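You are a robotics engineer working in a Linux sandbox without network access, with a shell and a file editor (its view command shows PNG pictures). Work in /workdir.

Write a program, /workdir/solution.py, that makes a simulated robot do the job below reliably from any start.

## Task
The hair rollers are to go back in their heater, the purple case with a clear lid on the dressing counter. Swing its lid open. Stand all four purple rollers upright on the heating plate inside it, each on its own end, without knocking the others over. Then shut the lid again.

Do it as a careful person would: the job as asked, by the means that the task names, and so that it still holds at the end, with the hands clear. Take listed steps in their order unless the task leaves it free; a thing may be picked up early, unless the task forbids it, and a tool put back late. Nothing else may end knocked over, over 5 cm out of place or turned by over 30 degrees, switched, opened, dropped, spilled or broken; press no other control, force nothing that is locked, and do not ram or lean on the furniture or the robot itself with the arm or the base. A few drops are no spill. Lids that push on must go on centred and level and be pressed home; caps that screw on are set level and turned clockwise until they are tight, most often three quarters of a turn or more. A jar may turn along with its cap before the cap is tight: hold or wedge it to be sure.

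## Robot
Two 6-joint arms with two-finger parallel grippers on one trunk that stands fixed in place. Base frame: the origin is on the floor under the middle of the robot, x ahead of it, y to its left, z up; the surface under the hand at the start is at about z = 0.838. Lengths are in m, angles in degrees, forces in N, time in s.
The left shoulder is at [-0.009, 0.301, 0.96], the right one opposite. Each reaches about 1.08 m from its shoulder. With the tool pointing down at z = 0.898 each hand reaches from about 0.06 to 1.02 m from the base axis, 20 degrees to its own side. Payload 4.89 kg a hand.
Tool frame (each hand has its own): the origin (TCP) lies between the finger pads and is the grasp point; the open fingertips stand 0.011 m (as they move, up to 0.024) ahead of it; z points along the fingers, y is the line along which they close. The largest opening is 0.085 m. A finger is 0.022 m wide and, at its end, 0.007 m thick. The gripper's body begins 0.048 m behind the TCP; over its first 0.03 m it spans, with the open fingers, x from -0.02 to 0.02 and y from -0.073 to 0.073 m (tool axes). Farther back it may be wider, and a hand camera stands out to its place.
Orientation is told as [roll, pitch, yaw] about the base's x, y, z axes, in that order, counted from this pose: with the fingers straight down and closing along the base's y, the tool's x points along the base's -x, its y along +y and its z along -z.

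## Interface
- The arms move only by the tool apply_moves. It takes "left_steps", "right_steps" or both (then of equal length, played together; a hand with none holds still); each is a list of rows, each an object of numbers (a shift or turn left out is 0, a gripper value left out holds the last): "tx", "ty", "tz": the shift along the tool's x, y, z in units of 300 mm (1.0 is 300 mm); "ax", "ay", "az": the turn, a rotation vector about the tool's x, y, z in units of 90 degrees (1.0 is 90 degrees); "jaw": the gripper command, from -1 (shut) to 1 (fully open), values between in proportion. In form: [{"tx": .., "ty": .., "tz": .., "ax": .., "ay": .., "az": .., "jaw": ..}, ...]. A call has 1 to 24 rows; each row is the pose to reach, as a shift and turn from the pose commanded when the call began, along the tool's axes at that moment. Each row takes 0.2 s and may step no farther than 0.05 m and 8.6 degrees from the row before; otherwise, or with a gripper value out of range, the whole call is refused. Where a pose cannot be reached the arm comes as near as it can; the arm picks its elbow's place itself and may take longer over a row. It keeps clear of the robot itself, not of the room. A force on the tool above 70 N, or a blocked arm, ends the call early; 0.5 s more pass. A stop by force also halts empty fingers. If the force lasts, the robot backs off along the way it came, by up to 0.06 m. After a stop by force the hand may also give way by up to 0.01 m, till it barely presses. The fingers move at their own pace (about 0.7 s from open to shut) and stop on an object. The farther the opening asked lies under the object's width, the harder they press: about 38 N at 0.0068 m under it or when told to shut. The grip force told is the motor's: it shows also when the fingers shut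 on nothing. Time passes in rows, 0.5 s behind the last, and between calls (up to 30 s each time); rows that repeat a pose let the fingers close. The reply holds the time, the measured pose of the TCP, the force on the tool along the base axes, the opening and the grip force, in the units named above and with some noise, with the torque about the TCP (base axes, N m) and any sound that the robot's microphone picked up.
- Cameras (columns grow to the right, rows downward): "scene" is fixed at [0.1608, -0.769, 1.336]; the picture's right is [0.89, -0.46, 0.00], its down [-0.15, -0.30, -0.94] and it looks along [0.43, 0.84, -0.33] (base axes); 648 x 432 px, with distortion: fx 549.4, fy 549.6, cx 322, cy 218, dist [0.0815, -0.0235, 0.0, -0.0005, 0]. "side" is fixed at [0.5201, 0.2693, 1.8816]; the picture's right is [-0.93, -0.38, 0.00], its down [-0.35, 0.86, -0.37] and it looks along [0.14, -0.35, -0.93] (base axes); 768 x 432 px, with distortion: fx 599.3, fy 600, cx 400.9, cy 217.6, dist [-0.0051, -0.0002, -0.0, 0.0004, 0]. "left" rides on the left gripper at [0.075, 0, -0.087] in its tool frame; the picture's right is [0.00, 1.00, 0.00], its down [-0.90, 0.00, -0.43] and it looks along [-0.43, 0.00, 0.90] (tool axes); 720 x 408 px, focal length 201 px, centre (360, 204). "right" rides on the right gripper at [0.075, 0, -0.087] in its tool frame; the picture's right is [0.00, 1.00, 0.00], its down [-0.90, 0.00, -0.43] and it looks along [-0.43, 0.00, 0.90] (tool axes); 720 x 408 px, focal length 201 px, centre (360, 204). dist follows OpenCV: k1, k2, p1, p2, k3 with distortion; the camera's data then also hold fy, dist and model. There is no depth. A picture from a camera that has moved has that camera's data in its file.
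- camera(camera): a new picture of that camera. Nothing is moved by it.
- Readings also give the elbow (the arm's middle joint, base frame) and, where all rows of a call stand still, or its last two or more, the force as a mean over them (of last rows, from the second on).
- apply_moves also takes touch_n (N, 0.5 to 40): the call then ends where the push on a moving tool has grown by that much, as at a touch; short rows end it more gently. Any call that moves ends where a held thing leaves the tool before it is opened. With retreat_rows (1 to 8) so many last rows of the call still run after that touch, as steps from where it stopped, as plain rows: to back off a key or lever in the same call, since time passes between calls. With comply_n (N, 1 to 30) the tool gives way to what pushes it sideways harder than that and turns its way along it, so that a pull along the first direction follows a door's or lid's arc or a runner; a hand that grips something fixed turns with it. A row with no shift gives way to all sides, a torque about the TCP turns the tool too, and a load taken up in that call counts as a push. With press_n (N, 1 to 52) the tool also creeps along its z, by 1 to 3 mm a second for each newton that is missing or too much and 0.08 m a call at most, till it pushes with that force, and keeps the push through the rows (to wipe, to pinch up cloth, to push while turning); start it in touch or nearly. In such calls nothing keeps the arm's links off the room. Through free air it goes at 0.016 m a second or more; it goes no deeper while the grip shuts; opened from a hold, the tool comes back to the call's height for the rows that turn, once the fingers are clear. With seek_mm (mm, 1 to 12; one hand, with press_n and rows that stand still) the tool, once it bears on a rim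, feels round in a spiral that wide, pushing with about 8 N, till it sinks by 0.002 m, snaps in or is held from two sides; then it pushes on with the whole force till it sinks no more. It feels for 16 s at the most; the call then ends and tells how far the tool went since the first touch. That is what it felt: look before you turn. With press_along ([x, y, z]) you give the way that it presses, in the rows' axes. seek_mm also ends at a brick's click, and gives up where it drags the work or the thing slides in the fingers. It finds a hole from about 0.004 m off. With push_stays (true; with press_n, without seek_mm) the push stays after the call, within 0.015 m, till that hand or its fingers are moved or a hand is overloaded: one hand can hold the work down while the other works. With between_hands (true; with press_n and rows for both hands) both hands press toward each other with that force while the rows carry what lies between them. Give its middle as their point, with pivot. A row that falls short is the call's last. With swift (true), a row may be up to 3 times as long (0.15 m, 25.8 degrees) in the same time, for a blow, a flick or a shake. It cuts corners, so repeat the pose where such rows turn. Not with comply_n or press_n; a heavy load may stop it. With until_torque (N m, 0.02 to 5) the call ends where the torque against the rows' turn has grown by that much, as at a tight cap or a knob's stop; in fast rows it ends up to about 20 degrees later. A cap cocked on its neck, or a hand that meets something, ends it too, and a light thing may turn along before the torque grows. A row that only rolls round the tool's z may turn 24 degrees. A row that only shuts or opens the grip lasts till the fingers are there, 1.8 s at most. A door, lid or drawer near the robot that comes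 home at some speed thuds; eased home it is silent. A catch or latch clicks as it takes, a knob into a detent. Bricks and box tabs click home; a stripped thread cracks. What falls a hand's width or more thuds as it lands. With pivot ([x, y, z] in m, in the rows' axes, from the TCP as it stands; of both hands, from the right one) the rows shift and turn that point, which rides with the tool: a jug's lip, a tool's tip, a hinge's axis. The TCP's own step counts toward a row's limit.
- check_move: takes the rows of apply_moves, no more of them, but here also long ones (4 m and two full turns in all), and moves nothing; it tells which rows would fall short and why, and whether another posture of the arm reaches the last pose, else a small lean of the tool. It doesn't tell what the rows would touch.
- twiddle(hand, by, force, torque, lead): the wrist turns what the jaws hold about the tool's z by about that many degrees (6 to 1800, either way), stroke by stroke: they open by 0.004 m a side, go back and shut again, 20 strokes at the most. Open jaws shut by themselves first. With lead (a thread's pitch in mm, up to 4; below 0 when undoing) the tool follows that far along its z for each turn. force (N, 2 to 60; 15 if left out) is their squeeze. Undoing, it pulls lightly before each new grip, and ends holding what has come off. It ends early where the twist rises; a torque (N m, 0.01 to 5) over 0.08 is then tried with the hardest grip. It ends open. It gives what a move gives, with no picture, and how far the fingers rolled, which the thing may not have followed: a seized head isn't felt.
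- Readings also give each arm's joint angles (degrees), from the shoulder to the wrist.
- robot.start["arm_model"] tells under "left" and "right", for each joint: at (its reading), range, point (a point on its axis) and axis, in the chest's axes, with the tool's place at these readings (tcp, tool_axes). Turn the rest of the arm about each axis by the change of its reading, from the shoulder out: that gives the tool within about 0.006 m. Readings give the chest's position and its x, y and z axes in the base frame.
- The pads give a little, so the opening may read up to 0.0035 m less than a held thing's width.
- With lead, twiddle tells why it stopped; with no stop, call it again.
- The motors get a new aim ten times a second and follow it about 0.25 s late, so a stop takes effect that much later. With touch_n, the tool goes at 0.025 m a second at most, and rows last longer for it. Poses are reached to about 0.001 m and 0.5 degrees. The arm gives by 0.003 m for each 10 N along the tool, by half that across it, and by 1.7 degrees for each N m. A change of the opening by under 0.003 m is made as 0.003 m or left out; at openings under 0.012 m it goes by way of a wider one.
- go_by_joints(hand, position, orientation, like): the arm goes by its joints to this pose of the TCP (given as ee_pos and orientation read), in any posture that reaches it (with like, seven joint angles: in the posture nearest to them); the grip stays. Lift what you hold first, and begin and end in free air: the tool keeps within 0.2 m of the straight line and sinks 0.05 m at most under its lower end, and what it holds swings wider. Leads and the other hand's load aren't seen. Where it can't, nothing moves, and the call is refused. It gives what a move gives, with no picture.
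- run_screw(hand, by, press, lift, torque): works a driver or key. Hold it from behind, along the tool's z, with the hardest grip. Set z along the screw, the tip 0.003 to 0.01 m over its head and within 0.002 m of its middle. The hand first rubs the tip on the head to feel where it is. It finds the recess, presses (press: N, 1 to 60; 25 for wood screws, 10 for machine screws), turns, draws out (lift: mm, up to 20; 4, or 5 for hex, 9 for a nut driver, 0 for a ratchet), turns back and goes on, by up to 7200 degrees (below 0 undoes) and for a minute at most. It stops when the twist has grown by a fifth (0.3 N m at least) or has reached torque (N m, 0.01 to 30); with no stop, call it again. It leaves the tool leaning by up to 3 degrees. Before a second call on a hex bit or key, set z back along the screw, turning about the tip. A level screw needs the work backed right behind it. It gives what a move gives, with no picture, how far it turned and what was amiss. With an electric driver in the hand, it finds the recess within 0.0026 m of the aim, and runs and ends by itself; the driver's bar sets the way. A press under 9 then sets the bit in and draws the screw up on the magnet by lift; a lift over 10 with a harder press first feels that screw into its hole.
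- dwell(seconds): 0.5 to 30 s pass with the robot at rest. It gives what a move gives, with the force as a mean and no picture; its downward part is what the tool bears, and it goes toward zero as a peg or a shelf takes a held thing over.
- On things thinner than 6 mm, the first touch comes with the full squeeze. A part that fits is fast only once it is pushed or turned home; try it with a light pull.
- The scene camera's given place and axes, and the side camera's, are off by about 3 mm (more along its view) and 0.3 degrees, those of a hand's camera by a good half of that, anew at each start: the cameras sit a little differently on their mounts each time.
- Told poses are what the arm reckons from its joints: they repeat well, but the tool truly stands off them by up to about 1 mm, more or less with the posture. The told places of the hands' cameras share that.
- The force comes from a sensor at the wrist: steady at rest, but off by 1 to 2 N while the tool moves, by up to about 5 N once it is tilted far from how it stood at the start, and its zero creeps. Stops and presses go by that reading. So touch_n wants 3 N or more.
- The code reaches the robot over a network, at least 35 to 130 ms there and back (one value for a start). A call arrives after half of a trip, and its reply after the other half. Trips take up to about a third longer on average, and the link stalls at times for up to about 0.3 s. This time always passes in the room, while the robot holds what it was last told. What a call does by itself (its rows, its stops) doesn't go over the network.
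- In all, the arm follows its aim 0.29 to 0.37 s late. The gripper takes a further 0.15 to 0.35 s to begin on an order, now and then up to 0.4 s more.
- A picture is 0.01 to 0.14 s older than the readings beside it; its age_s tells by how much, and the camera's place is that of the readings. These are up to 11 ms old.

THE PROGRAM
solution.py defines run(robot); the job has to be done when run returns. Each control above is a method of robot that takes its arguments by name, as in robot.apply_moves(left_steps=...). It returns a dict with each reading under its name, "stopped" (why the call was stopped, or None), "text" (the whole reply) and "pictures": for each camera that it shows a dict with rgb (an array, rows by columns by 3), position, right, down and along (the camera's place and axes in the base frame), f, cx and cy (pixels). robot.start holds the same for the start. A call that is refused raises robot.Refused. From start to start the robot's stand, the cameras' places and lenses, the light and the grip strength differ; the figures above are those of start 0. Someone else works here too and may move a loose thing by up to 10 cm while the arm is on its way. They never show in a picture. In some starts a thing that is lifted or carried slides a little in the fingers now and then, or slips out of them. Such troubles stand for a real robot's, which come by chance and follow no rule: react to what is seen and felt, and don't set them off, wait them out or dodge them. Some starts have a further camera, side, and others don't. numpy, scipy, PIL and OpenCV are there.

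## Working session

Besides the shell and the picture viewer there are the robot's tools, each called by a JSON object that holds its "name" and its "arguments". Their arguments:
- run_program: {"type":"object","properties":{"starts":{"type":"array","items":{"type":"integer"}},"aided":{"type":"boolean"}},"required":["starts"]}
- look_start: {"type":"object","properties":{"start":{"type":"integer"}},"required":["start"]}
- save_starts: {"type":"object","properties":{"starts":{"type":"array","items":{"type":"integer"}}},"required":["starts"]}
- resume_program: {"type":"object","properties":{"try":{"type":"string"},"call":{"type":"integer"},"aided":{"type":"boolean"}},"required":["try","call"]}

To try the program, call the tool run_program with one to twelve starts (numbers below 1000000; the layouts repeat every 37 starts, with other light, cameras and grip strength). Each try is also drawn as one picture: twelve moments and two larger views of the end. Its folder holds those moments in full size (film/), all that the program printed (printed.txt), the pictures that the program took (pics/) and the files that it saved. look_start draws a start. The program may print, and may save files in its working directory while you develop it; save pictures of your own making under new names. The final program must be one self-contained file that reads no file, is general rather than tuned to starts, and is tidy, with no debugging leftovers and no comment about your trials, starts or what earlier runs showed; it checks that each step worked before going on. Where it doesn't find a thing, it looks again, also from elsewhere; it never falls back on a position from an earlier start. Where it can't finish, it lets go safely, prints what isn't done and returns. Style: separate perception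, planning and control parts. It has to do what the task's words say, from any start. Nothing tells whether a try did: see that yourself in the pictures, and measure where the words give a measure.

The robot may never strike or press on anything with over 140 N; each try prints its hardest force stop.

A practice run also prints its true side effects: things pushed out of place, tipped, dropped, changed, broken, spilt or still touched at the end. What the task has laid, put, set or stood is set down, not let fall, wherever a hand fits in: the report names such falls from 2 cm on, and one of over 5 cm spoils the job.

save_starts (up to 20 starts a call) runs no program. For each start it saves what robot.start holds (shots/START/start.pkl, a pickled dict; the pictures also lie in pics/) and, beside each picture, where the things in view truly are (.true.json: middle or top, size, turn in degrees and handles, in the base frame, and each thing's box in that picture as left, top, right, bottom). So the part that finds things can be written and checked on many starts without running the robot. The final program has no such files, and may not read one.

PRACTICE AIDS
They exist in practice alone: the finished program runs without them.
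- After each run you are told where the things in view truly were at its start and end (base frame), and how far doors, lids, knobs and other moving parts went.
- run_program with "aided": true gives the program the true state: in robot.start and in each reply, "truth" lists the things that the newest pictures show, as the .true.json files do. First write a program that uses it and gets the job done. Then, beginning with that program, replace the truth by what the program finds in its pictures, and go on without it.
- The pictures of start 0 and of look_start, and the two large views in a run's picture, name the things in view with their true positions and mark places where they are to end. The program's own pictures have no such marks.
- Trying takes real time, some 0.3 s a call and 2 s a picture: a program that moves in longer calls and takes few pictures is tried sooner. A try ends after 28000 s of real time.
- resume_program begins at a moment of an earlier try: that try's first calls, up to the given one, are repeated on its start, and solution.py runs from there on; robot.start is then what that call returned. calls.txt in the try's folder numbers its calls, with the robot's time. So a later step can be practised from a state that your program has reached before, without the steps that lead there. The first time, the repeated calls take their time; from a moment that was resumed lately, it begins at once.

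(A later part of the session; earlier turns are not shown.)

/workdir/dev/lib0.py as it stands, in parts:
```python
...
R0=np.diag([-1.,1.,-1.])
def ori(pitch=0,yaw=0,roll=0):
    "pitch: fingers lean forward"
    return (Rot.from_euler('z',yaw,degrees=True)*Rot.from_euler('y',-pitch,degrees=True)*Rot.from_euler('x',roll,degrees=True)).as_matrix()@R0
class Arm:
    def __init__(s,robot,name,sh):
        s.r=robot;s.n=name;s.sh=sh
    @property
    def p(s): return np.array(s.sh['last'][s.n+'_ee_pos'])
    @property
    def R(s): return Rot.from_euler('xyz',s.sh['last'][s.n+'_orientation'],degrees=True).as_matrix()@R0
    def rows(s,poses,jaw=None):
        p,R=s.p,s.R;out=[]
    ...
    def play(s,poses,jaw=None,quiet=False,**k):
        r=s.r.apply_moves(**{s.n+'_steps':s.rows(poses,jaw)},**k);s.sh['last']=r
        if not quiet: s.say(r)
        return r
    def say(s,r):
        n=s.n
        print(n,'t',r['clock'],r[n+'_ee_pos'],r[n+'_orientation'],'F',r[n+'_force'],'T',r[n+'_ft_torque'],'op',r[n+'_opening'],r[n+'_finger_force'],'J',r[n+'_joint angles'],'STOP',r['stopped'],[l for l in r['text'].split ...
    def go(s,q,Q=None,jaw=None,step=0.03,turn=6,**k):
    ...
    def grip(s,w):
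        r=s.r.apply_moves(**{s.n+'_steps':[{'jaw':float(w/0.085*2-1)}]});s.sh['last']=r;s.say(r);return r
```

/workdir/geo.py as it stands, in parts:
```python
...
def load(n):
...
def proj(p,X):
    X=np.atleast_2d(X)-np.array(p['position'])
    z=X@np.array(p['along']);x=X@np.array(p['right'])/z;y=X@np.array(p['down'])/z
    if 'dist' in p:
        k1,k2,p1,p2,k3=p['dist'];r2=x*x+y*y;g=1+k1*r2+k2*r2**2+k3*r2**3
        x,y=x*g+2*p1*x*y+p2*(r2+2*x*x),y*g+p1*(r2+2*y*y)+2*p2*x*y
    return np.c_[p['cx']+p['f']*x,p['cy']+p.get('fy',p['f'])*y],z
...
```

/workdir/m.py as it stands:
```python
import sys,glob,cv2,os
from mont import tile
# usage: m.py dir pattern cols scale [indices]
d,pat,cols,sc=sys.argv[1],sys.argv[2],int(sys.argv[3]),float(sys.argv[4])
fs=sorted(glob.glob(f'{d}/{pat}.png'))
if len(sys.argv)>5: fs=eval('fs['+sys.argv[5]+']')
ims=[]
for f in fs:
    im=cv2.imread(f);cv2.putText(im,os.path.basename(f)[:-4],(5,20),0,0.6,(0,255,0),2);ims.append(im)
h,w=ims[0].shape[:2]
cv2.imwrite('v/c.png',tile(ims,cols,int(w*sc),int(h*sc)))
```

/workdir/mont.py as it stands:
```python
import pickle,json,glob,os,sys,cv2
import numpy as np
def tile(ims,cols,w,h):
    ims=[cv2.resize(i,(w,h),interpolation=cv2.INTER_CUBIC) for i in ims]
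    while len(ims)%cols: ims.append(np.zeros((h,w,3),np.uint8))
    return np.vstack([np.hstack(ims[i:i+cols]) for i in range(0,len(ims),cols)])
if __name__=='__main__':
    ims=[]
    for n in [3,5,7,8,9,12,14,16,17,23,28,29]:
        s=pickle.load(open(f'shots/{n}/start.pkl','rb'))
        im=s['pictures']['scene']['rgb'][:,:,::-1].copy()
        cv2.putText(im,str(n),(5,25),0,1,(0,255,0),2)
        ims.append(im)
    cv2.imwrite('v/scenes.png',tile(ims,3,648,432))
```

View /workdir/v/c.png

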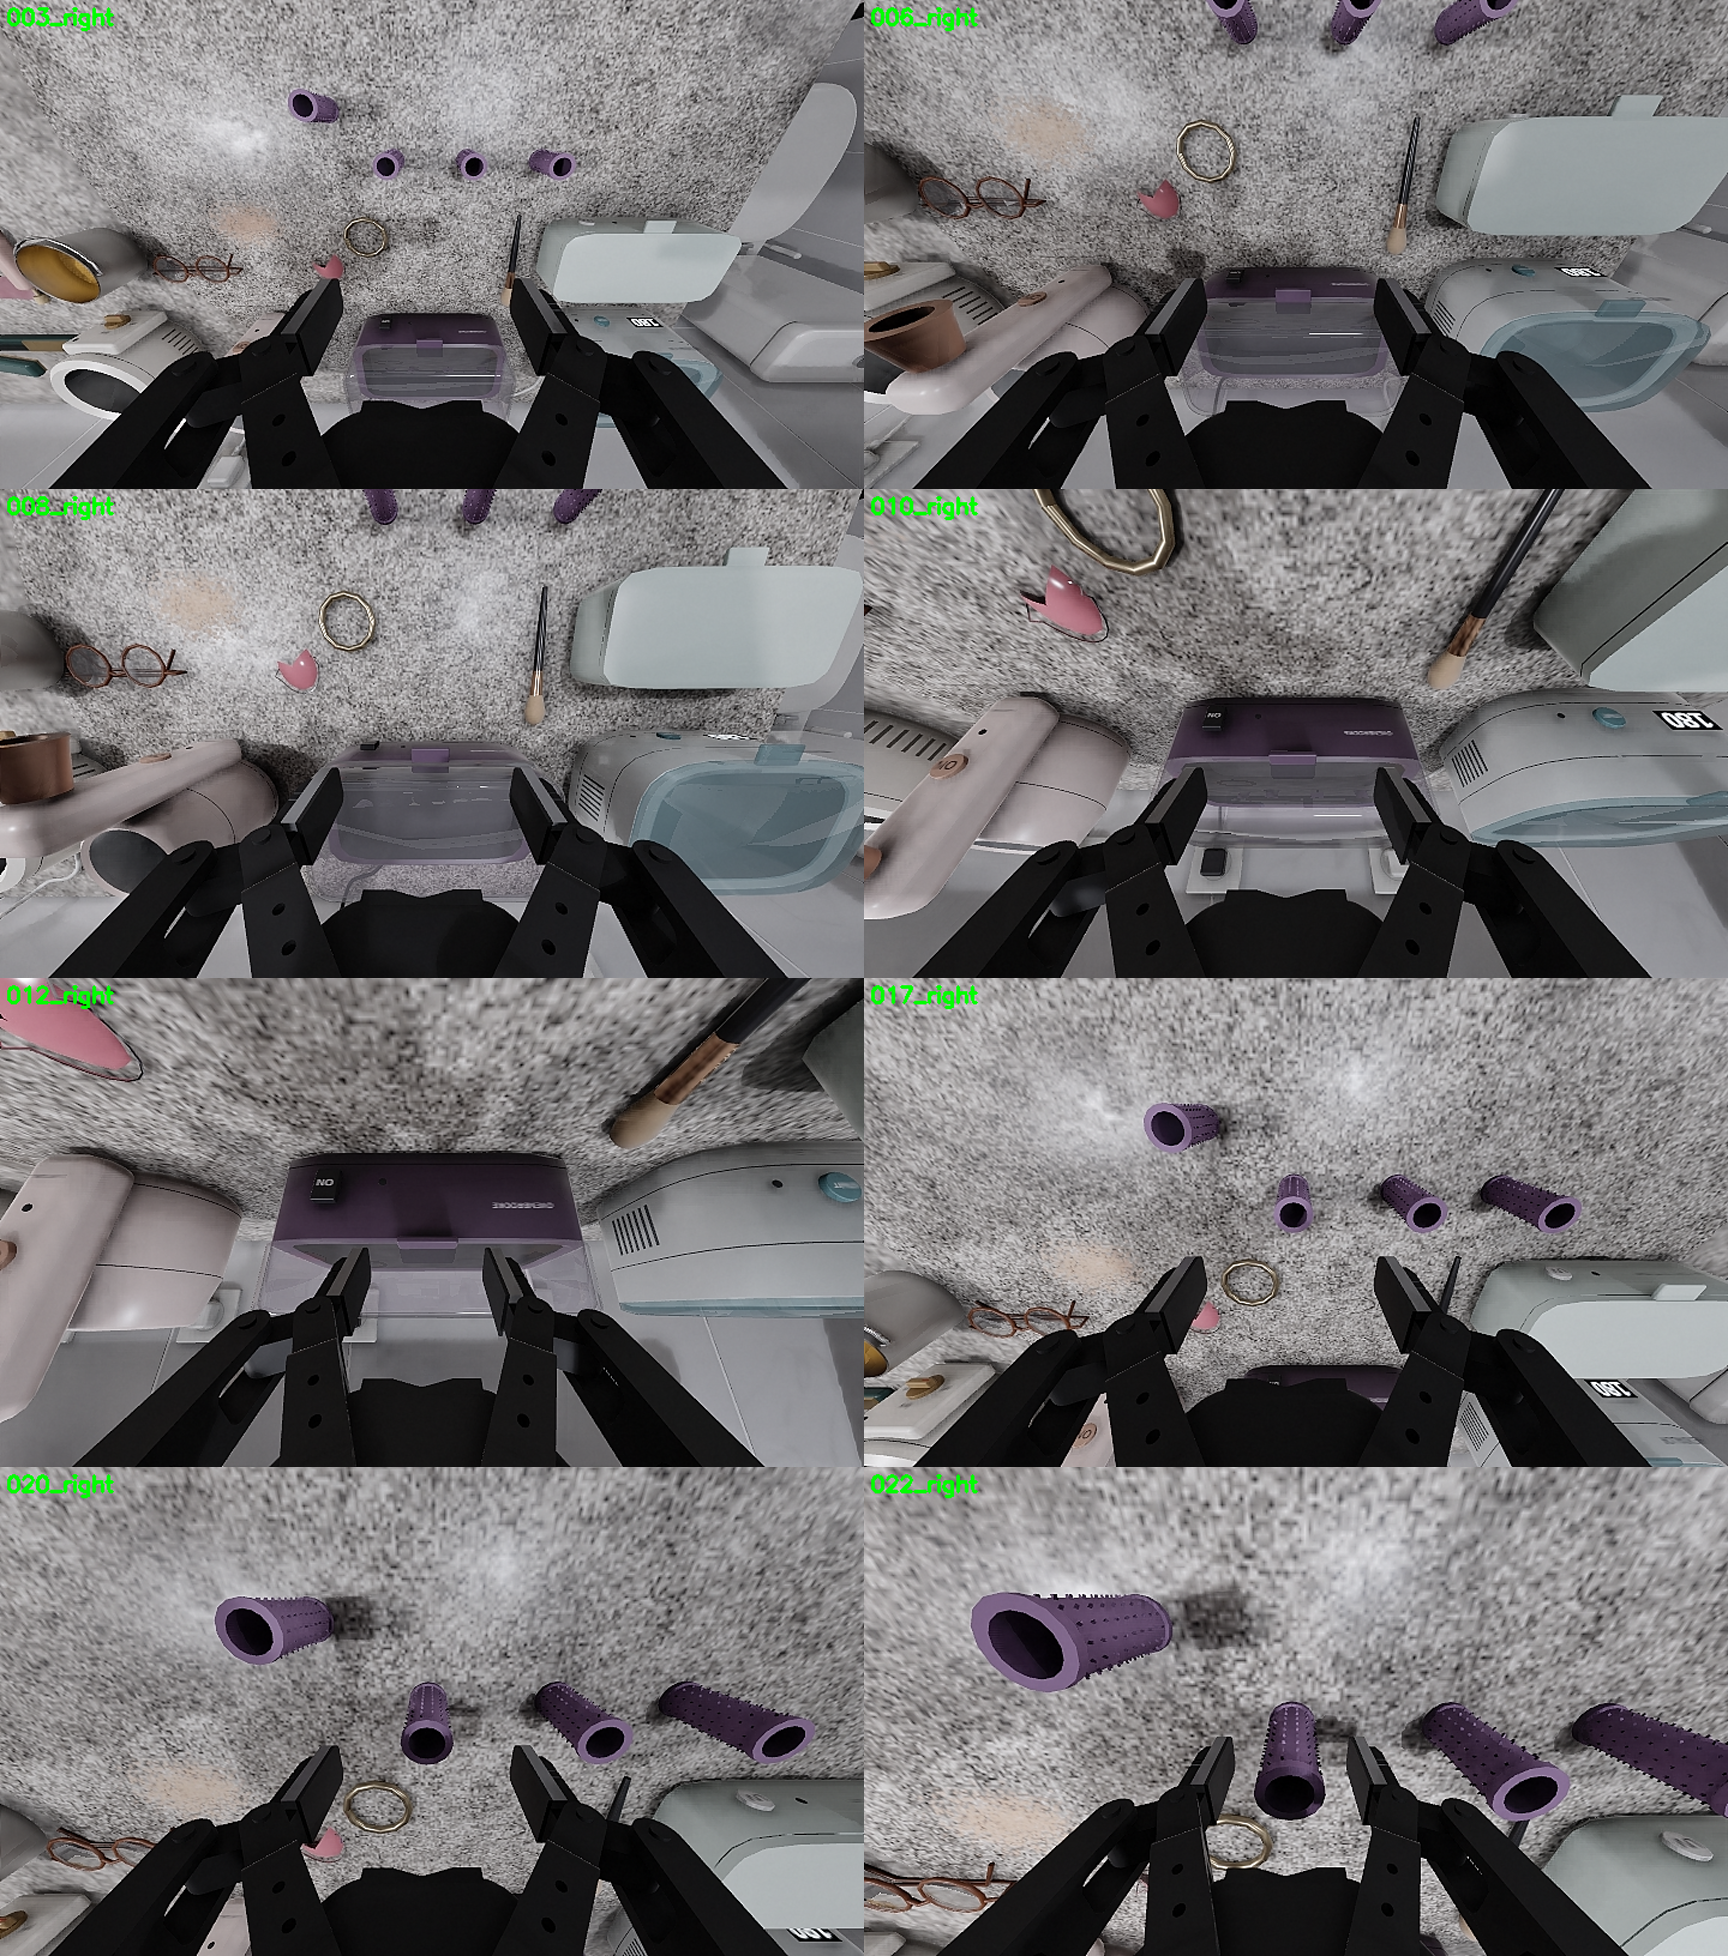

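```bash
cd /workdir; cat >> geo.py <<'E'
def pic(f):
    p=json.load(open(f+'.json'))
    for k in ('position','right','down','along'): p[k]=np.array(p[k])
    p['rgb']=cv2.imread(f+'.png')[:,:,::-1].copy()
    return p
def rrect(cx,cy,hx,hy,r,z,n=6):
    P=[]
    for sx,sy,a0 in [(1,1,0),(-1,1,90),(-1,-1,180),(1,-1,270)]:
        for a in np.radians(a0+np.linspace(0,90,n)):
            P.append([cx+sx*(hx-r)+r*np.cos(a),cy+sy*(hy-r)+r*np.sin(a),z])
    return np.array(P)
def poly(im,p,P,col,sc,o=(0,0)):
    uv,z=proj(p,P)
    cv2.polylines(im,[np.round(((uv-o+.5)*sc-.5)*16).astype(np.int32)],True,col,1,cv2.LINE_AA,4)
E
cat > t2.py <<'E'
from geo import *
from mont import tile
ims=[]
for f in ['003_right','006_right','008_right','010_right','012_right','013_scene']:
    p=pic('runs/003_start0/pics/'+f)
    uv,_=proj(p,[0.785,-0.07,0.9]);o=np.round(uv[0]-[150,80]).astype(int);sc=3
    im=cv2.copyMakeBorder(p['rgb'][:,:,::-1],200,200,200,200,0)[o[1]+200:o[1]+200+180,o[0]+200:o[0]+500]
    im=(255*(im/255.)**0.7).astype(np.uint8)
    im=cv2.resize(im,None,fx=sc,fy=sc,interpolation=cv2.INTER_CUBIC)
    poly(im,p,rrect(0.85,-0.07,0.072,0.125,0.03,0.914),(0,255,0),sc,o)
    poly(im,p,rrect(0.85,-0.07,0.072,0.125,0.03,0.84),(0,255,255),sc,o)
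    poly(im,p,rrect(0.77,-0.07,0.008,0.018,0.0,0.92),(0,0,255),sc,o)
    ims.append(im)
cv2.imwrite('v/c.png',tile(ims,2,900,540))
E
python3 t2.py
```

```text
(no output)
```

View /workdir/v/c.png

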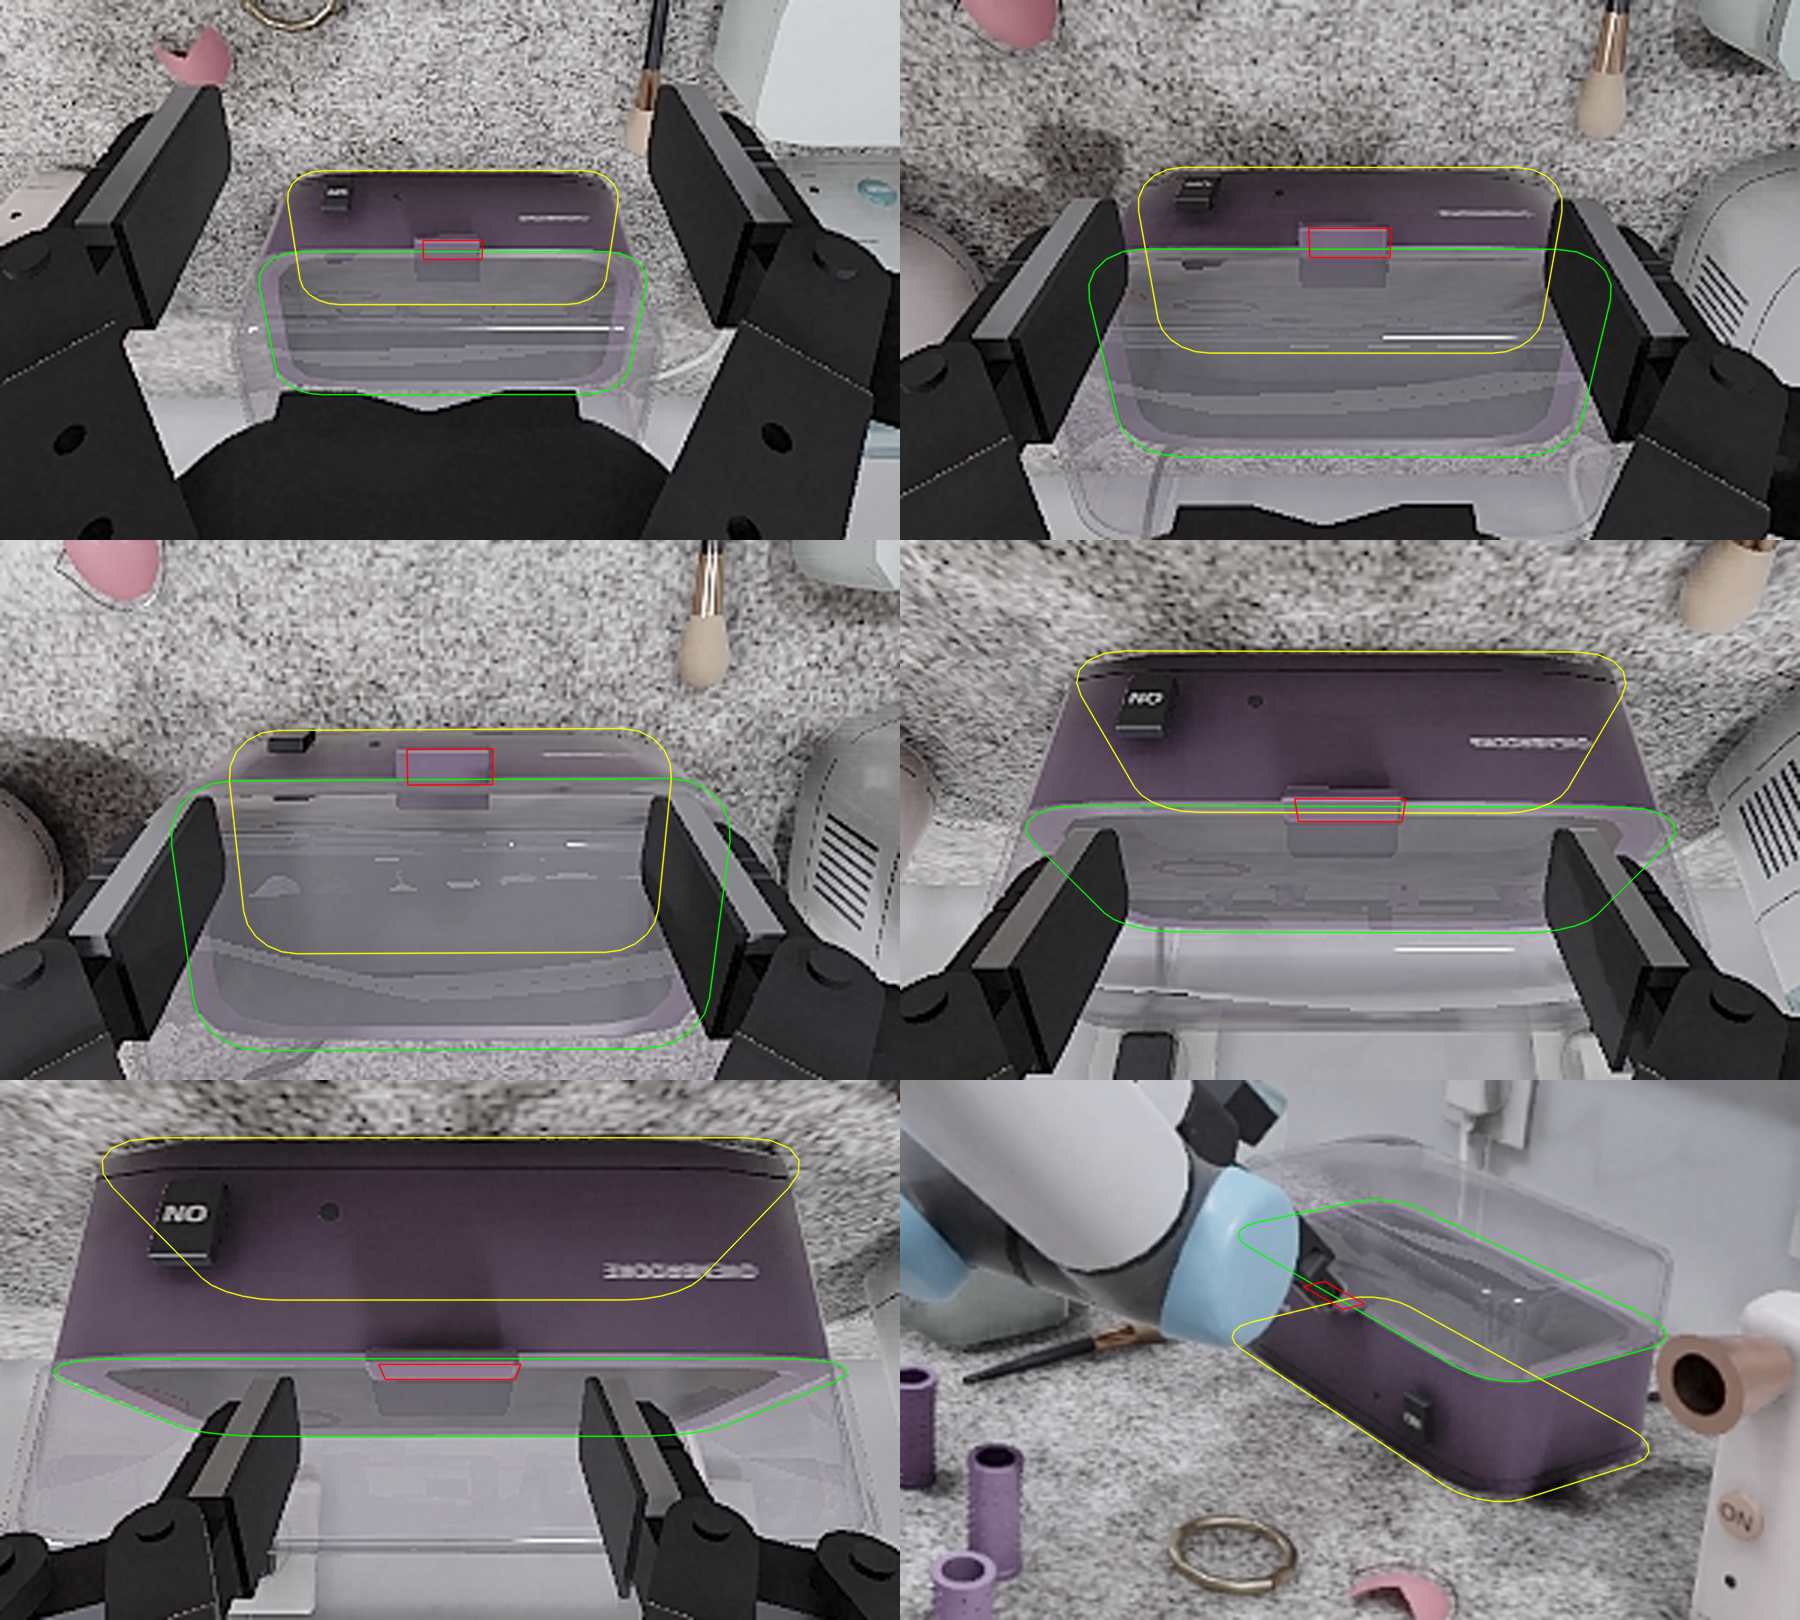

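```bash
cd /workdir; python3 - <<'E'
s=open('dev/lib0.py').read()
s=s.replace("""        s.r=robot;s.n=name;s.sh=sh
    @property
    def p(s): return np.array(s.sh['last'][s.n+'_ee_pos'])
    @property
    def R(s): return Rot.from_euler('xyz',s.sh['last'][s.n+'_orientation'],degrees=True).as_matrix()@R0
""","""        s.r=robot;s.n=name;s.sh=sh;s.sync()
    def sync(s):
        s.p=np.array(s.sh['last'][s.n+'_ee_pos'])
        s.R=Rot.from_euler('xyz',s.sh['last'][s.n+'_orientation'],degrees=True).as_matrix()@R0
""")
s=s.replace("""        if not quiet: s.say(r)
""","""        if r['stopped'] or 'comply_n' in k or 'press_n' in k: s.sync()
        else: s.p,s.R=np.array(poses[-1][0]),poses[-1][1]
        if not quiet: s.say(r)
""")
open('dev/lib0.py','w').write(s)
E
cat > dev/e2.py <<'E'
def run(robot):
    sh={'last':robot.start}
    L,R=Arm(robot,'left',sh),Arm(robot,'right',sh)
    lid=[t for t in robot.start['truth'] if t['name']=='heated roller set lid'][0]
    H=np.array(lid['pivot']);y=H[1]
    def snap(n='right'):
        r=robot.camera(camera=n);print('   lid',[t['now'] for t in r['truth'] if t['name']=='heated roller set lid'],[t['centre'] for t in r['truth'] if t['name']=='heated roller set']);return r
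    L.go([0.35,0.35,1.25],ori())
    Q=ori(40)
    K=H+[-0.153,0,0.004];off=np.array([-0.0152,0,0.0074])
    def at(a): return H+Rot.from_euler('y',a,degrees=True).apply(K-H)+off
    R.go(at(0)-0.1*Q[:,2],Q,jaw=0.06)
    R.go(at(0),Q,step=0.02);snap()
    R.grip(0.0);snap()
    a=0
    for b in [1,2,3,5,10,20,35,50,65,80,90,97,102]:
        r=R.play([(at(x),Q) for x in list(np.arange(a,b,3)[1:])+[b,b,b]]);a=b
        snap()
        if b in (50,102): snap('scene');snap('side')
        if r['stopped']: break
    R.grip(0.06);snap()
    R.go(R.p-0.08*Q[:,2]+[-0.03,0,-0.03]);snap();snap('scene');snap('side')
    r=robot.dwell(seconds=3);snap()
    R.go([H[0]-0.2,y,1.08],ori(20),jaw=0.085);snap()
    R.go([H[0]-0.12,y,1.02],ori(20));snap()
E
cat dev/lib0.py dev/e2.py > solution.py
```

```text
(no output)
```

{"name": "run_program", "arguments": {"starts": [5], "aided": true}}

```text
start 5: the program ran to its end; ended at 44 s after 48 calls; force stops 0; side effects: none; picture: runs/004_start5/film.png
truly, at the start (base frame, m): heated roller set lid middle [0.849, 0.03, 0.952], turned to -0.0 degrees (shut 0.0, open 105.0); heated roller middle [0.515, 0.181, 0.87], turned -90.0 degrees; roller set's heating plate top [0.85, 0.03, 0.873], turned -90.0 degrees; heated roller middle [0.515, 0.081, 0.87], turned -90.0 degrees; heated roller middle [0.515, -0.019, 0.87], turned -90.0 degrees; heated roller middle [0.455, -0.099, 0.87], turned -90.0 degrees; UV steriliser lid middle [0.649, 0.32, 0.905], turned to -0.0 degrees (shut 0.0, open 105.0); UV steriliser start button middle [0.593, 0.25, 0.868], slid to -0.0 (shut 0.0, open 0.002); UV steriliser middle [0.65, 0.32, 0.868], turned -90.0 degrees
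truly, at the end (base frame, m): heated roller set lid middle [0.989, 0.03, 0.975], turned to 104.6 degrees (shut 0.0, open 105.0); heated roller middle [0.515, 0.181, 0.87], turned -90.0 degrees; roller set's heating plate top [0.862, 0.03, 0.873], turned -90.0 degrees; heated roller middle [0.515, 0.081, 0.87], turned -90.0 degrees; heated roller middle [0.515, -0.019, 0.87], turned -90.0 degrees; heated roller middle [0.455, -0.099, 0.87], turned -90.0 degrees; heated roller set switch middle [0.787, -0.045, 0.873], turned to -0.0 degrees (shut 0.0, open 14.0); heated roller set middle [0.862, 0.03, 0.876], turned -90.0 degrees; make-up brush middle [0.674, 0.165, 0.849], turned -90.0 degrees; silver bangle middle [0.63, -0.07, 0.842], turned -90.0 degrees; dental retainer middle [0.691, -0.136, 0.844], turned -70.0 degrees; heated roller set plug middle [1.046, -0.1, 0.968], turned -90.0 degrees; heated roller set cord middle [1.006, -0.077, 0.863]; steamer nozzle middle [0.746, -0.25, 1.003], turned to -0.0 degrees (shut 0.0, open 30.0); ultrasonic cleaner plug middle [1.046, 0.2, 0.968], turned -90.0 degrees; facial steamer power button middle [0.771, -0.25, 0.928], slid to -0.0 (shut 0.0, open 0.002)
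truly, parts that move: heated roller set lid turns from 0 (shut) to 105 (open) degrees: -0 at the start, -0 to 104.6 on the way, 104.6 at the end; UV steriliser lid turns from 0 (shut) to 105 (open) degrees: -0 at the start, -0 to -0 on the way, -0 at the end; UV steriliser start button slides from 0 (shut) to 2 (open) mm: -0 at the start, -0 to -0 on the way, -0 at the end; heated roller set switch turns from 0 (shut) to 14 (open) degrees: -0 at the start, -0 to -0 on the way, -0 at the end; steamer nozzle turns from 0 (shut) to 30 (open) degrees: -0 at the start, -0 to -0 on the way, -0 at the end; facial steamer power button slides from 0 (shut) to 2 (open) mm: -0 at the start, -0 to -0 on the way, -0 at the end; ultrasonic cleaner start button slides from 0 (shut) to 2 (open) mm: -0 at the start, -0 to -0 on the way, -0 at the end
 22.0] STOP None [] [36.3]
   lid [36.3] [[0.85, 0.03, 0.876]]
right t 23.5 [0.8117, 0.0302, 1.0406] [0.1, -40.2, -0.1] F [1.8, -0.9, -3.5] T [-0.09, -0.13, 0.28] op 0.0399 26.3 J [26.7, 41.1, 0.0, 65.9, 144.0, 106.8, 21.1] STOP None [] [51.9]
   lid [51.9] [[0.849, 0.03, 0.876]]
   lid [51.9] [[0.849, 0.03, 0.876]]
   lid [51.9] [[0.849, 0.03, 0.876]]
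right t 25.9 [0.8464, 0.0303, 1.0615] [0.2, -40.0, -0.3] F [0.7, -1.1, -5.4] T [0.12, 0.0, 0.26] op 0.0399 26.4 J [25.6, 44.7, 0.0, 56.5, 138.3, 106.1, 20.4] STOP None [] [67.9]
   lid [67.9] [[0.849, 0.03, 0.876]]
right t 28.1 [0.8837, 0.0297, 1.0733] [0.2, -40.0, -0.5] F [0.1, -0.4, -5.4] T [0.12, -0.02, 0.12] op 0.0399 26.9 J [24.4, 49.7, 0.0, 45.7, 132.8, 105.5, 19.5] STOP None [] [84.0]
   lid [84.0] [[0.849, 0.03, 0.877]]
right t 30.1 [0.9107, 0.0304, 1.0744] [0.1, -40.0, -0.3] F [-0.5, -2.4, -6.1] T [0.03, 0.06, 0.29] op 0.0399 26.6 J [23.6, 54.5, 0.0, 36.7, 128.7, 105.0, 18.7] STOP None [] [94.9]
   lid [94.9] [[0.849, 0.03, 0.877]]
right t 31.8 [0.929, 0.0304, 1.0733] [0.3, -40.0, -0.3] F [-1.1, -2.0, -5.5] T [0.14, -0.03, 0.22] op 0.0399 27.2 J [23.1, 58.3, 0.0, 29.6, 125.7, 104.5, 18.3] STOP None [] [100.5]
   lid [100.5] [[0.853, 0.03, 0.877]]
right t 33.5 [0.9415, 0.03, 1.0707] [0.3, -39.9, -0.4] F [-1.4, -1.3, -6.4] T [0.1, 0.04, 0.15] op 0.0399 26.4 J [22.8, 61.6, 0.0, 23.6, 122.9, 104.3, 18.1] STOP None [] [101.3]
   lid [101.2] [[0.861, 0.03, 0.877]]
   lid [101.2] [[0.861, 0.03, 0.876]]
   lid [101.2] [[0.861, 0.03, 0.876]]
right t 35.0 [0.9423, 0.0299, 1.0711] [0.3, -40.0, -0.4] F [-0.1, -2.0, -0.5] T [0.18, -0.07, 0.26] op 0.0605 0.1 J [22.7, 61.9, 0.0, 23.0, 122.6, 104.3, 18.1] STOP None [] [104.6]
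   lid [104.6] [[0.862, 0.03, 0.876]]
right t 36.5 [0.8606, 0.0305, 1.1014] [0.3, -40.0, -0.4] F [0.7, -1.7, -0.8] T [0.15, 0.01, 0.22] op 0.0605 0.1 J [25.1, 45.7, 0.0, 48.7, 131.8, 105.8, 20.0] STOP None [] [104.6]
   lid [104.6] [[0.862, 0.03, 0.876]]
   lid [104.6] [[0.862, 0.03, 0.876]]
   lid [104.6] [[0.862, 0.03, 0.876]]
   lid [104.6] [[0.862, 0.03, 0.876]]
right t 42.1 [0.7211, 0.0299, 1.0801] [-0.1, -20.3, -0.1] F [0.0, -1.0, -0.4] T [0.11, -0.01, 0.08] op 0.0853 0.0 J [27.4, 33.5, 0.0, 62.1, 113.7, 99.3, 26.0] STOP None [] [104.6]
   lid [104.6] [[0.862, 0.03, 0.876]]
right t 43.7 [0.8016, 0.0299, 1.0207] [0.0, -20.0, -0.1] F [-0.6, -0.9, -0.1] T [0.1, -0.09, 0.09] op 0.0853 0.0 J [24.7, 45.3, 0.0, 51.0, 114.5, 98.3, 23.4] STOP None [] [104.6]
   lid [104.6] [[0.862, 0.03, 0.876]]
```

```bash
cd /workdir; head -c 3600 runs/004_start5/printed.txt | sed 's/J \[[^]]*\]//'; python3 m.py runs/004_start5/pics '*right' 3 0.9 1::2
```

```text
left t 1.7 [0.3502, 0.3503, 1.2501] [-0.1, -0.1, 0.0] F [0.4, 0.0, 0.2] T [0.02, 0.05, 0.0] op 0.0853 0.0  STOP None [] [-0.0]
right t 5.6 [0.6896, 0.0301, 1.0028] [0.0, -39.7, -0.1] F [-0.5, -2.3, -0.6] T [0.21, -0.13, 0.29] op 0.0605 0.1  STOP None [] [-0.0]
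right t 7.5 [0.7539, 0.0302, 0.9264] [0.0, -39.7, -0.1] F [-0.4, -1.7, -0.5] T [0.15, -0.1, 0.23] op 0.0605 0.0  STOP None [] [-0.0]
   lid [-0.0] [[0.85, 0.03, 0.875]]
right t 9.7 [0.7539, 0.0302, 0.9257] [0.0, -39.9, -0.1] F [-1.0, -1.7, -0.4] T [-0.05, -0.08, 0.0] op 0.0399 26.9  STOP None [] [-0.0]
   lid [0.0] [[0.85, 0.03, 0.876]]
right t 11.1 [0.754, 0.0302, 0.9281] [0.0, -39.7, -0.1] F [-0.5, -1.8, -1.6] T [0.03, 0.03, 0.0] op 0.0399 26.7  STOP None [] [0.9]
   lid [0.9] [[0.85, 0.03, 0.876]]
right t 12.5 [0.7541, 0.0302, 0.9311] [0.0, -39.8, -0.1] F [-0.5, -1.6, -1.6] T [0.07, -0.03, -0.01] op 0.0399 26.7  STOP None [] [2.1]
   lid [2.1] [[0.85, 0.03, 0.876]]
right t 13.9 [0.7541, 0.0303, 0.9336] [0.0, -39.8, -0.1] F [-0.2, -2.4, -1.7] T [0.44, -0.13, 0.48] op 0.0399 26.2  STOP None [] [3.0]
   lid [3.0] [[0.85, 0.03, 0.876]]
right t 15.3 [0.7545, 0.0302, 0.9389] [-0.1, -39.8, -0.1] F [0.2, -1.0, -1.5] T [-0.15, -0.05, -0.07] op 0.0399 26.8  STOP None [] [5.1]
   lid [5.2] [[0.85, 0.03, 0.876]]
right t 16.9 [0.7565, 0.0301, 0.952] [-0.1, -39.9, -0.1] F [-0.7, -1.5, -2.2] T [0.36, -0.13, 0.47] op 0.0399 26.6  STOP None [] [10.3]
   lid [10.3] [[0.85, 0.03, 0.876]]
right t 18.9 [0.7642, 0.0301, 0.9777] [-0.1, -39.9, 0.0] F [-1.4, -1.5, -1.6] T [0.48, -0.11, 0.47] op 0.0399 27.0  STOP None [] [20.7]
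   lid [20.7] [[0.85, 0.03, 0.876]]
right t 21.3 [0.7837, 0.0302, 1.0123] [-0.2, -40.2, 0.0] F [-0.6, -1.6, -1.2] T [0.02, -0.08, 0.38] op 0.0399 26.7  STOP None [] [36.3]
   lid [36.3] [[0.85, 0.03, 0.876]]
right t 23.5 [0.8117, 0.0302, 1.0406] [0.1, -40.2, -0.1] F [1.8, -0.9, -3.5] T [-0.09, -0.13, 0.28] op 0.0399 26.3  STOP None [] [51.9]
   lid [51.9] [[0.849, 0.03, 0.876]]
   lid [51.9] [[0.849, 0.03, 0.876]]
   lid [51.9] [[0.849, 0.03, 0.876]]
right t 25.9 [0.8464, 0.0303, 1.0615] [0.2, -40.0, -0.3] F [0.7, -1.1, -5.4] T [0.12, 0.0, 0.26] op 0.0399 26.4  STOP None [] [67.9]
   lid [67.9] [[0.849, 0.03, 0.876]]
right t 28.1 [0.8837, 0.0297, 1.0733] [0.2, -40.0, -0.5] F [0.1, -0.4, -5.4] T [0.12, -0.02, 0.12] op 0.0399 26.9  STOP None [] [84.0]
   lid [84.0] [[0.849, 0.03, 0.877]]
right t 30.1 [0.9107, 0.0304, 1.0744] [0.1, -40.0, -0.3] F [-0.5, -2.4, -6.1] T [0.03, 0.06, 0.29] op 0.0399 26.6  STOP None [] [94.9]
   lid [94.9] [[0.849, 0.03, 0.877]]
right t 31.8 [0.929, 0.0304, 1.0733] [0.3, -40.0, -0.3] F [-1.1, -2.0, -5.5] T [0.14, -0.03, 0.22] op 0.0399 27.2  STOP None [] [100.5]
   lid [100.5] [[0.853, 0.03, 0.877]]
right t 33.5 [0.9415, 0.03, 1.0707] [0.3, -39.9, -0.4] F [-1.4, -1.3, -6.4] T [0.1, 0.04, 0.15] op 0.0399 26.4 J [22.8, 61.6, 0.0, 23.6, 122.9, 104.
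```

View /workdir/v/c.png

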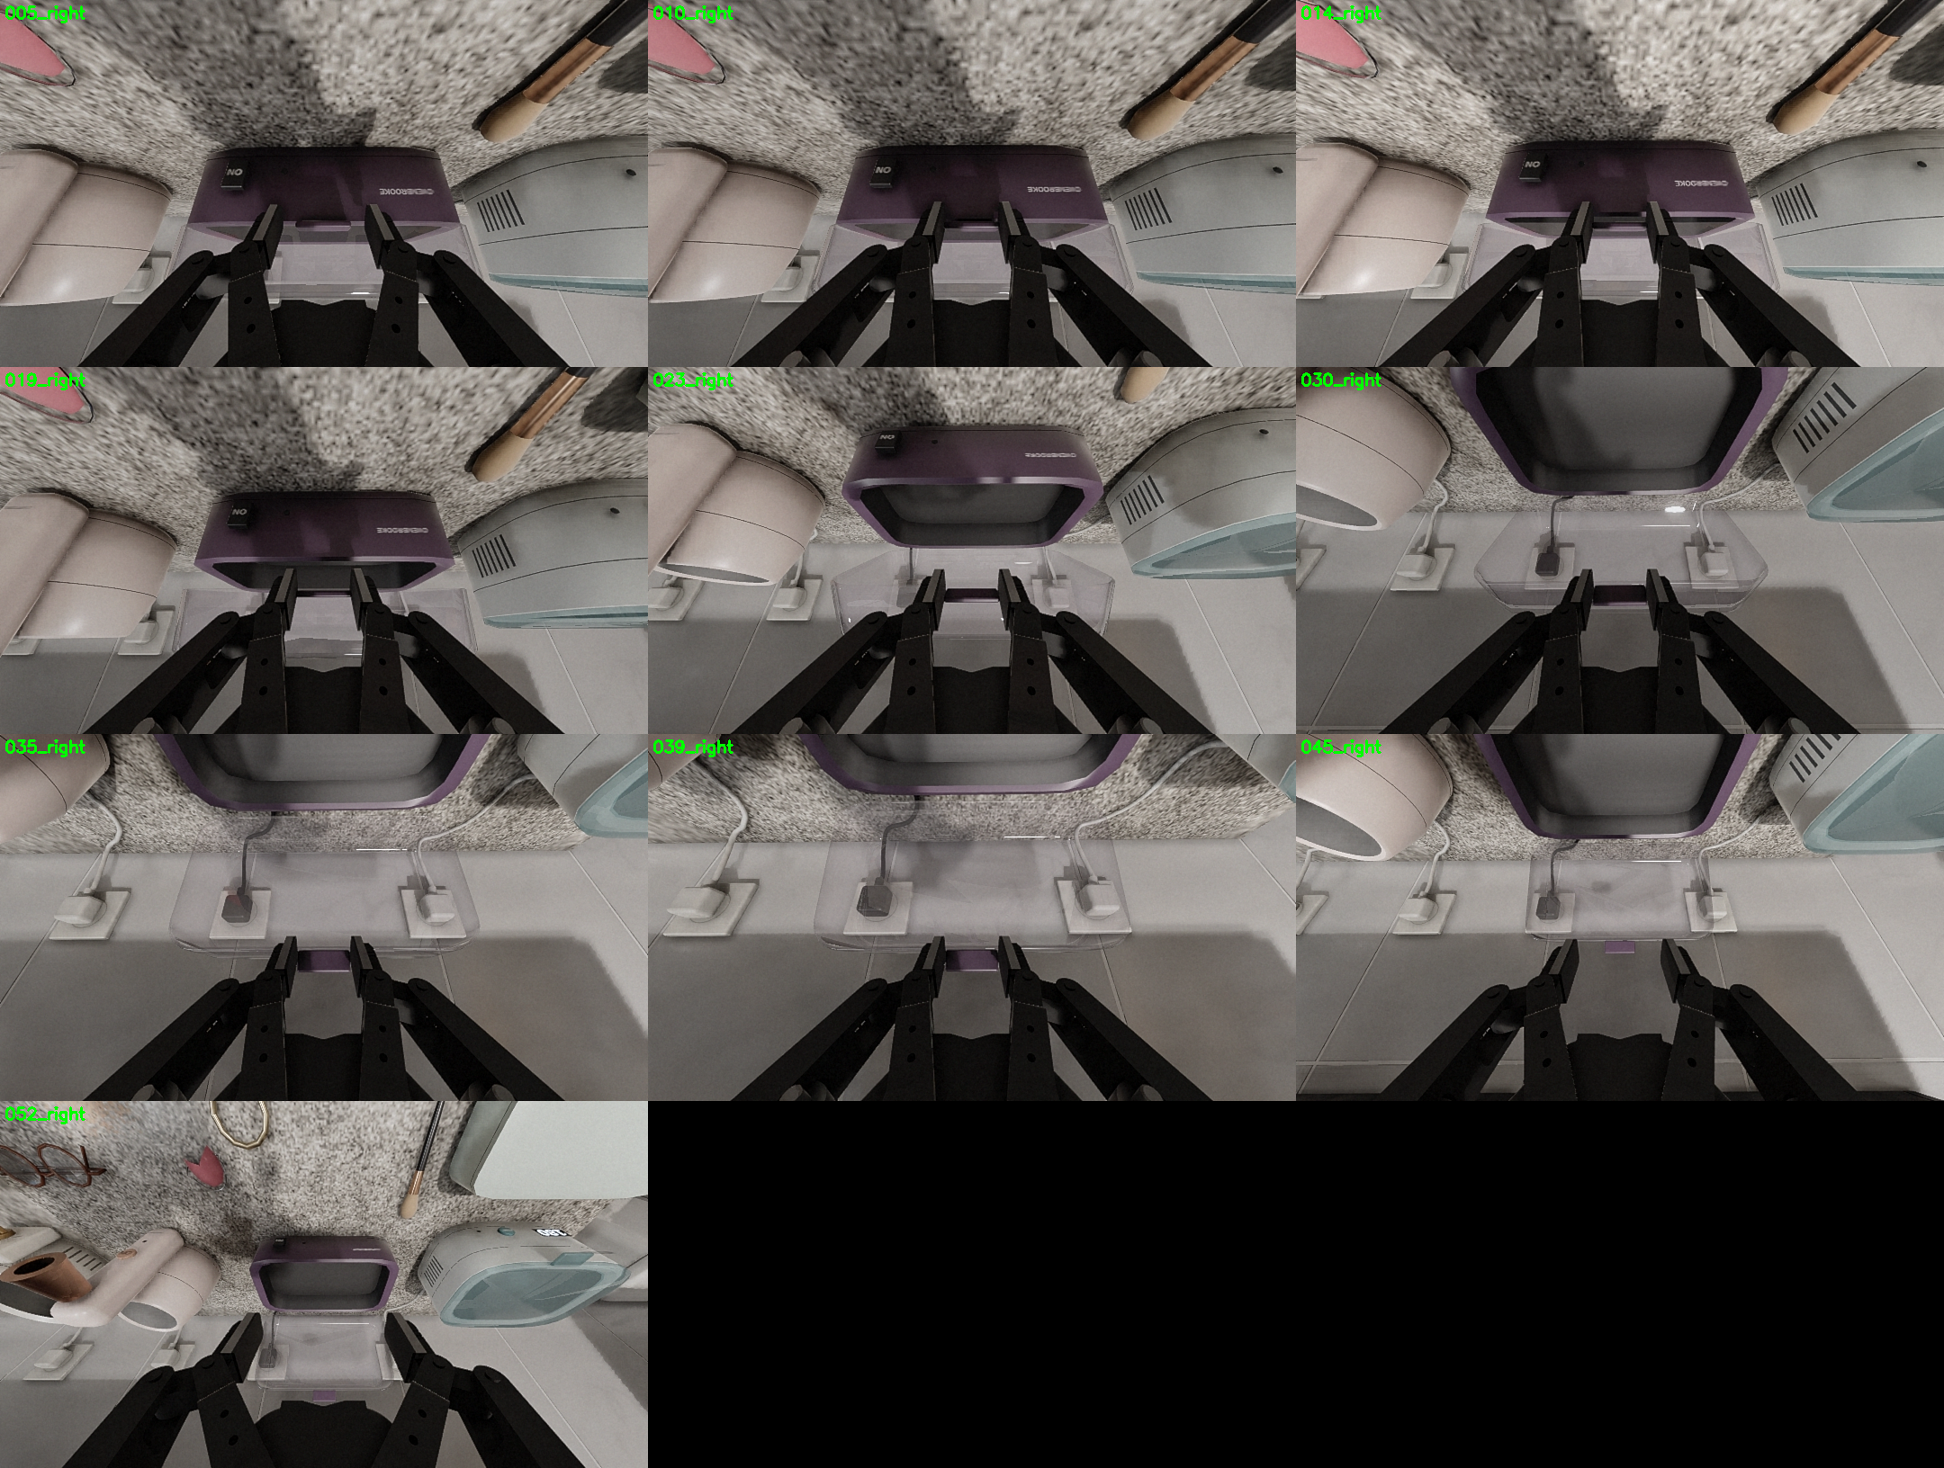

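```bash
cd /workdir; cat > t3.py <<'E'
from geo import *
from mont import tile
from scipy.spatial.transform import Rotation as Rot
R0=np.diag([-1.,1.,-1.])
def ext(w):
    s=-0.0924+w/2/0.05715
    return 0.024-0.05715*(0.9957-np.sqrt(1-s*s))
ims=[]
for f,w,t,o in [('runs/004_start5/pics/035_right',0.04,[0.929, 0.0304, 1.0733],[0.3,-40,-0.3]),('runs/003_start0/pics/012_right',0.0604,[0.73, -0.0699, 0.9512],[0.1, -44.6, 0.0])]:
    p=pic(f);R=Rot.from_euler('xyz',o,degrees=True).as_matrix()@R0
    print(R.T@(p['position']-t))
    o=np.array([260,180]);sc=4.5
    im=p['rgb'][180:330,260:460,::-1]
    im=(255*(im/255.)**0.6).astype(np.uint8)
    im=cv2.resize(im,None,fx=sc,fy=sc,interpolation=cv2.INTER_CUBIC)
    e=ext(w)
    for s in (-1,1):
        P=np.array([[0.011,s*w/2,e],[-0.011,s*w/2,e],[-0.011,s*w/2,e-0.0375],[0.011,s*w/2,e-0.0375]])@R.T+t
        poly(im,p,P,(0,255,0),sc,o)
    ims.append(im)
# hand from the side
s=load(12);p=s['pictures']['scene'];t=np.array(s['left_ee_pos'])
im=p['rgb'][0:225,300:600,::-1];o=np.array([300,0]);sc=3
im=(255*(im/255.)**0.6).astype(np.uint8);im=cv2.resize(im,None,fx=sc,fy=sc,interpolation=cv2.INTER_CUBIC)
for x in np.arange(-0.1,0.101,0.02): poly(im,p,t+np.array([[x,0,-0.02],[x,0,0.2]]),(0,255,0) if abs(x)>1e-6 else (0,0,255),sc,o)
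for z in np.arange(-0.02,0.21,0.02): poly(im,p,t+np.array([[-0.1,0,z],[0.1,0,z]]),(0,255,0) if abs(z)>1e-6 else (0,0,255),sc,o)
ims.append(im)
s=load(23);p=s['pictures']['scene'];t=np.array(s['left_ee_pos'])
uv,_=proj(p,t);o=np.array([int(uv[0,0])-100,0]);sc=4.5
im=p['rgb'][0:150,o[0]:o[0]+200,::-1]
im=(255*(im/255.)**0.6).astype(np.uint8);im=cv2.resize(im,None,fx=sc,fy=sc,interpolation=cv2.INTER_CUBIC)
for x in np.arange(-0.1,0.101,0.02): poly(im,p,t+np.array([[x,0,-0.02],[x,0,0.3]]),(0,255,0) if abs(x)>1e-6 else (0,0,255),sc,o)
for z in np.arange(-0.02,0.31,0.02): poly(im,p,t+np.array([[-0.1,0,z],[0.1,0,z]]),(0,255,0) if abs(z)>1e-6 else (0,0,255),sc,o)
ims.append(im)
cv2.imwrite('v/c.png',tile(ims,2,900,675))
# shelf front edge: top and bottom
for name,obs in [('low',[(5,[(0,150),(100,87)]),(9,[(462,50),(647,94)]),(14,[(484,94),(647,102)]),(7,[(586,100),(610,400)]),(28,[(530,62),(647,120)])])]:
  pass
E
python3 t3.py; python3 m.py runs/004_start5/pics '*s[ci]*e' 2 1.3 2: ; cp v/c.png v/d.png; python3 t3.py
```

```text
[ 0.08946133 -0.00027008 -0.10091683]
[ 0.07613423  0.00115334 -0.0878571 ]
[ 0.08946133 -0.00027008 -0.10091683]
[ 0.07613423  0.00115334 -0.0878571 ]
```

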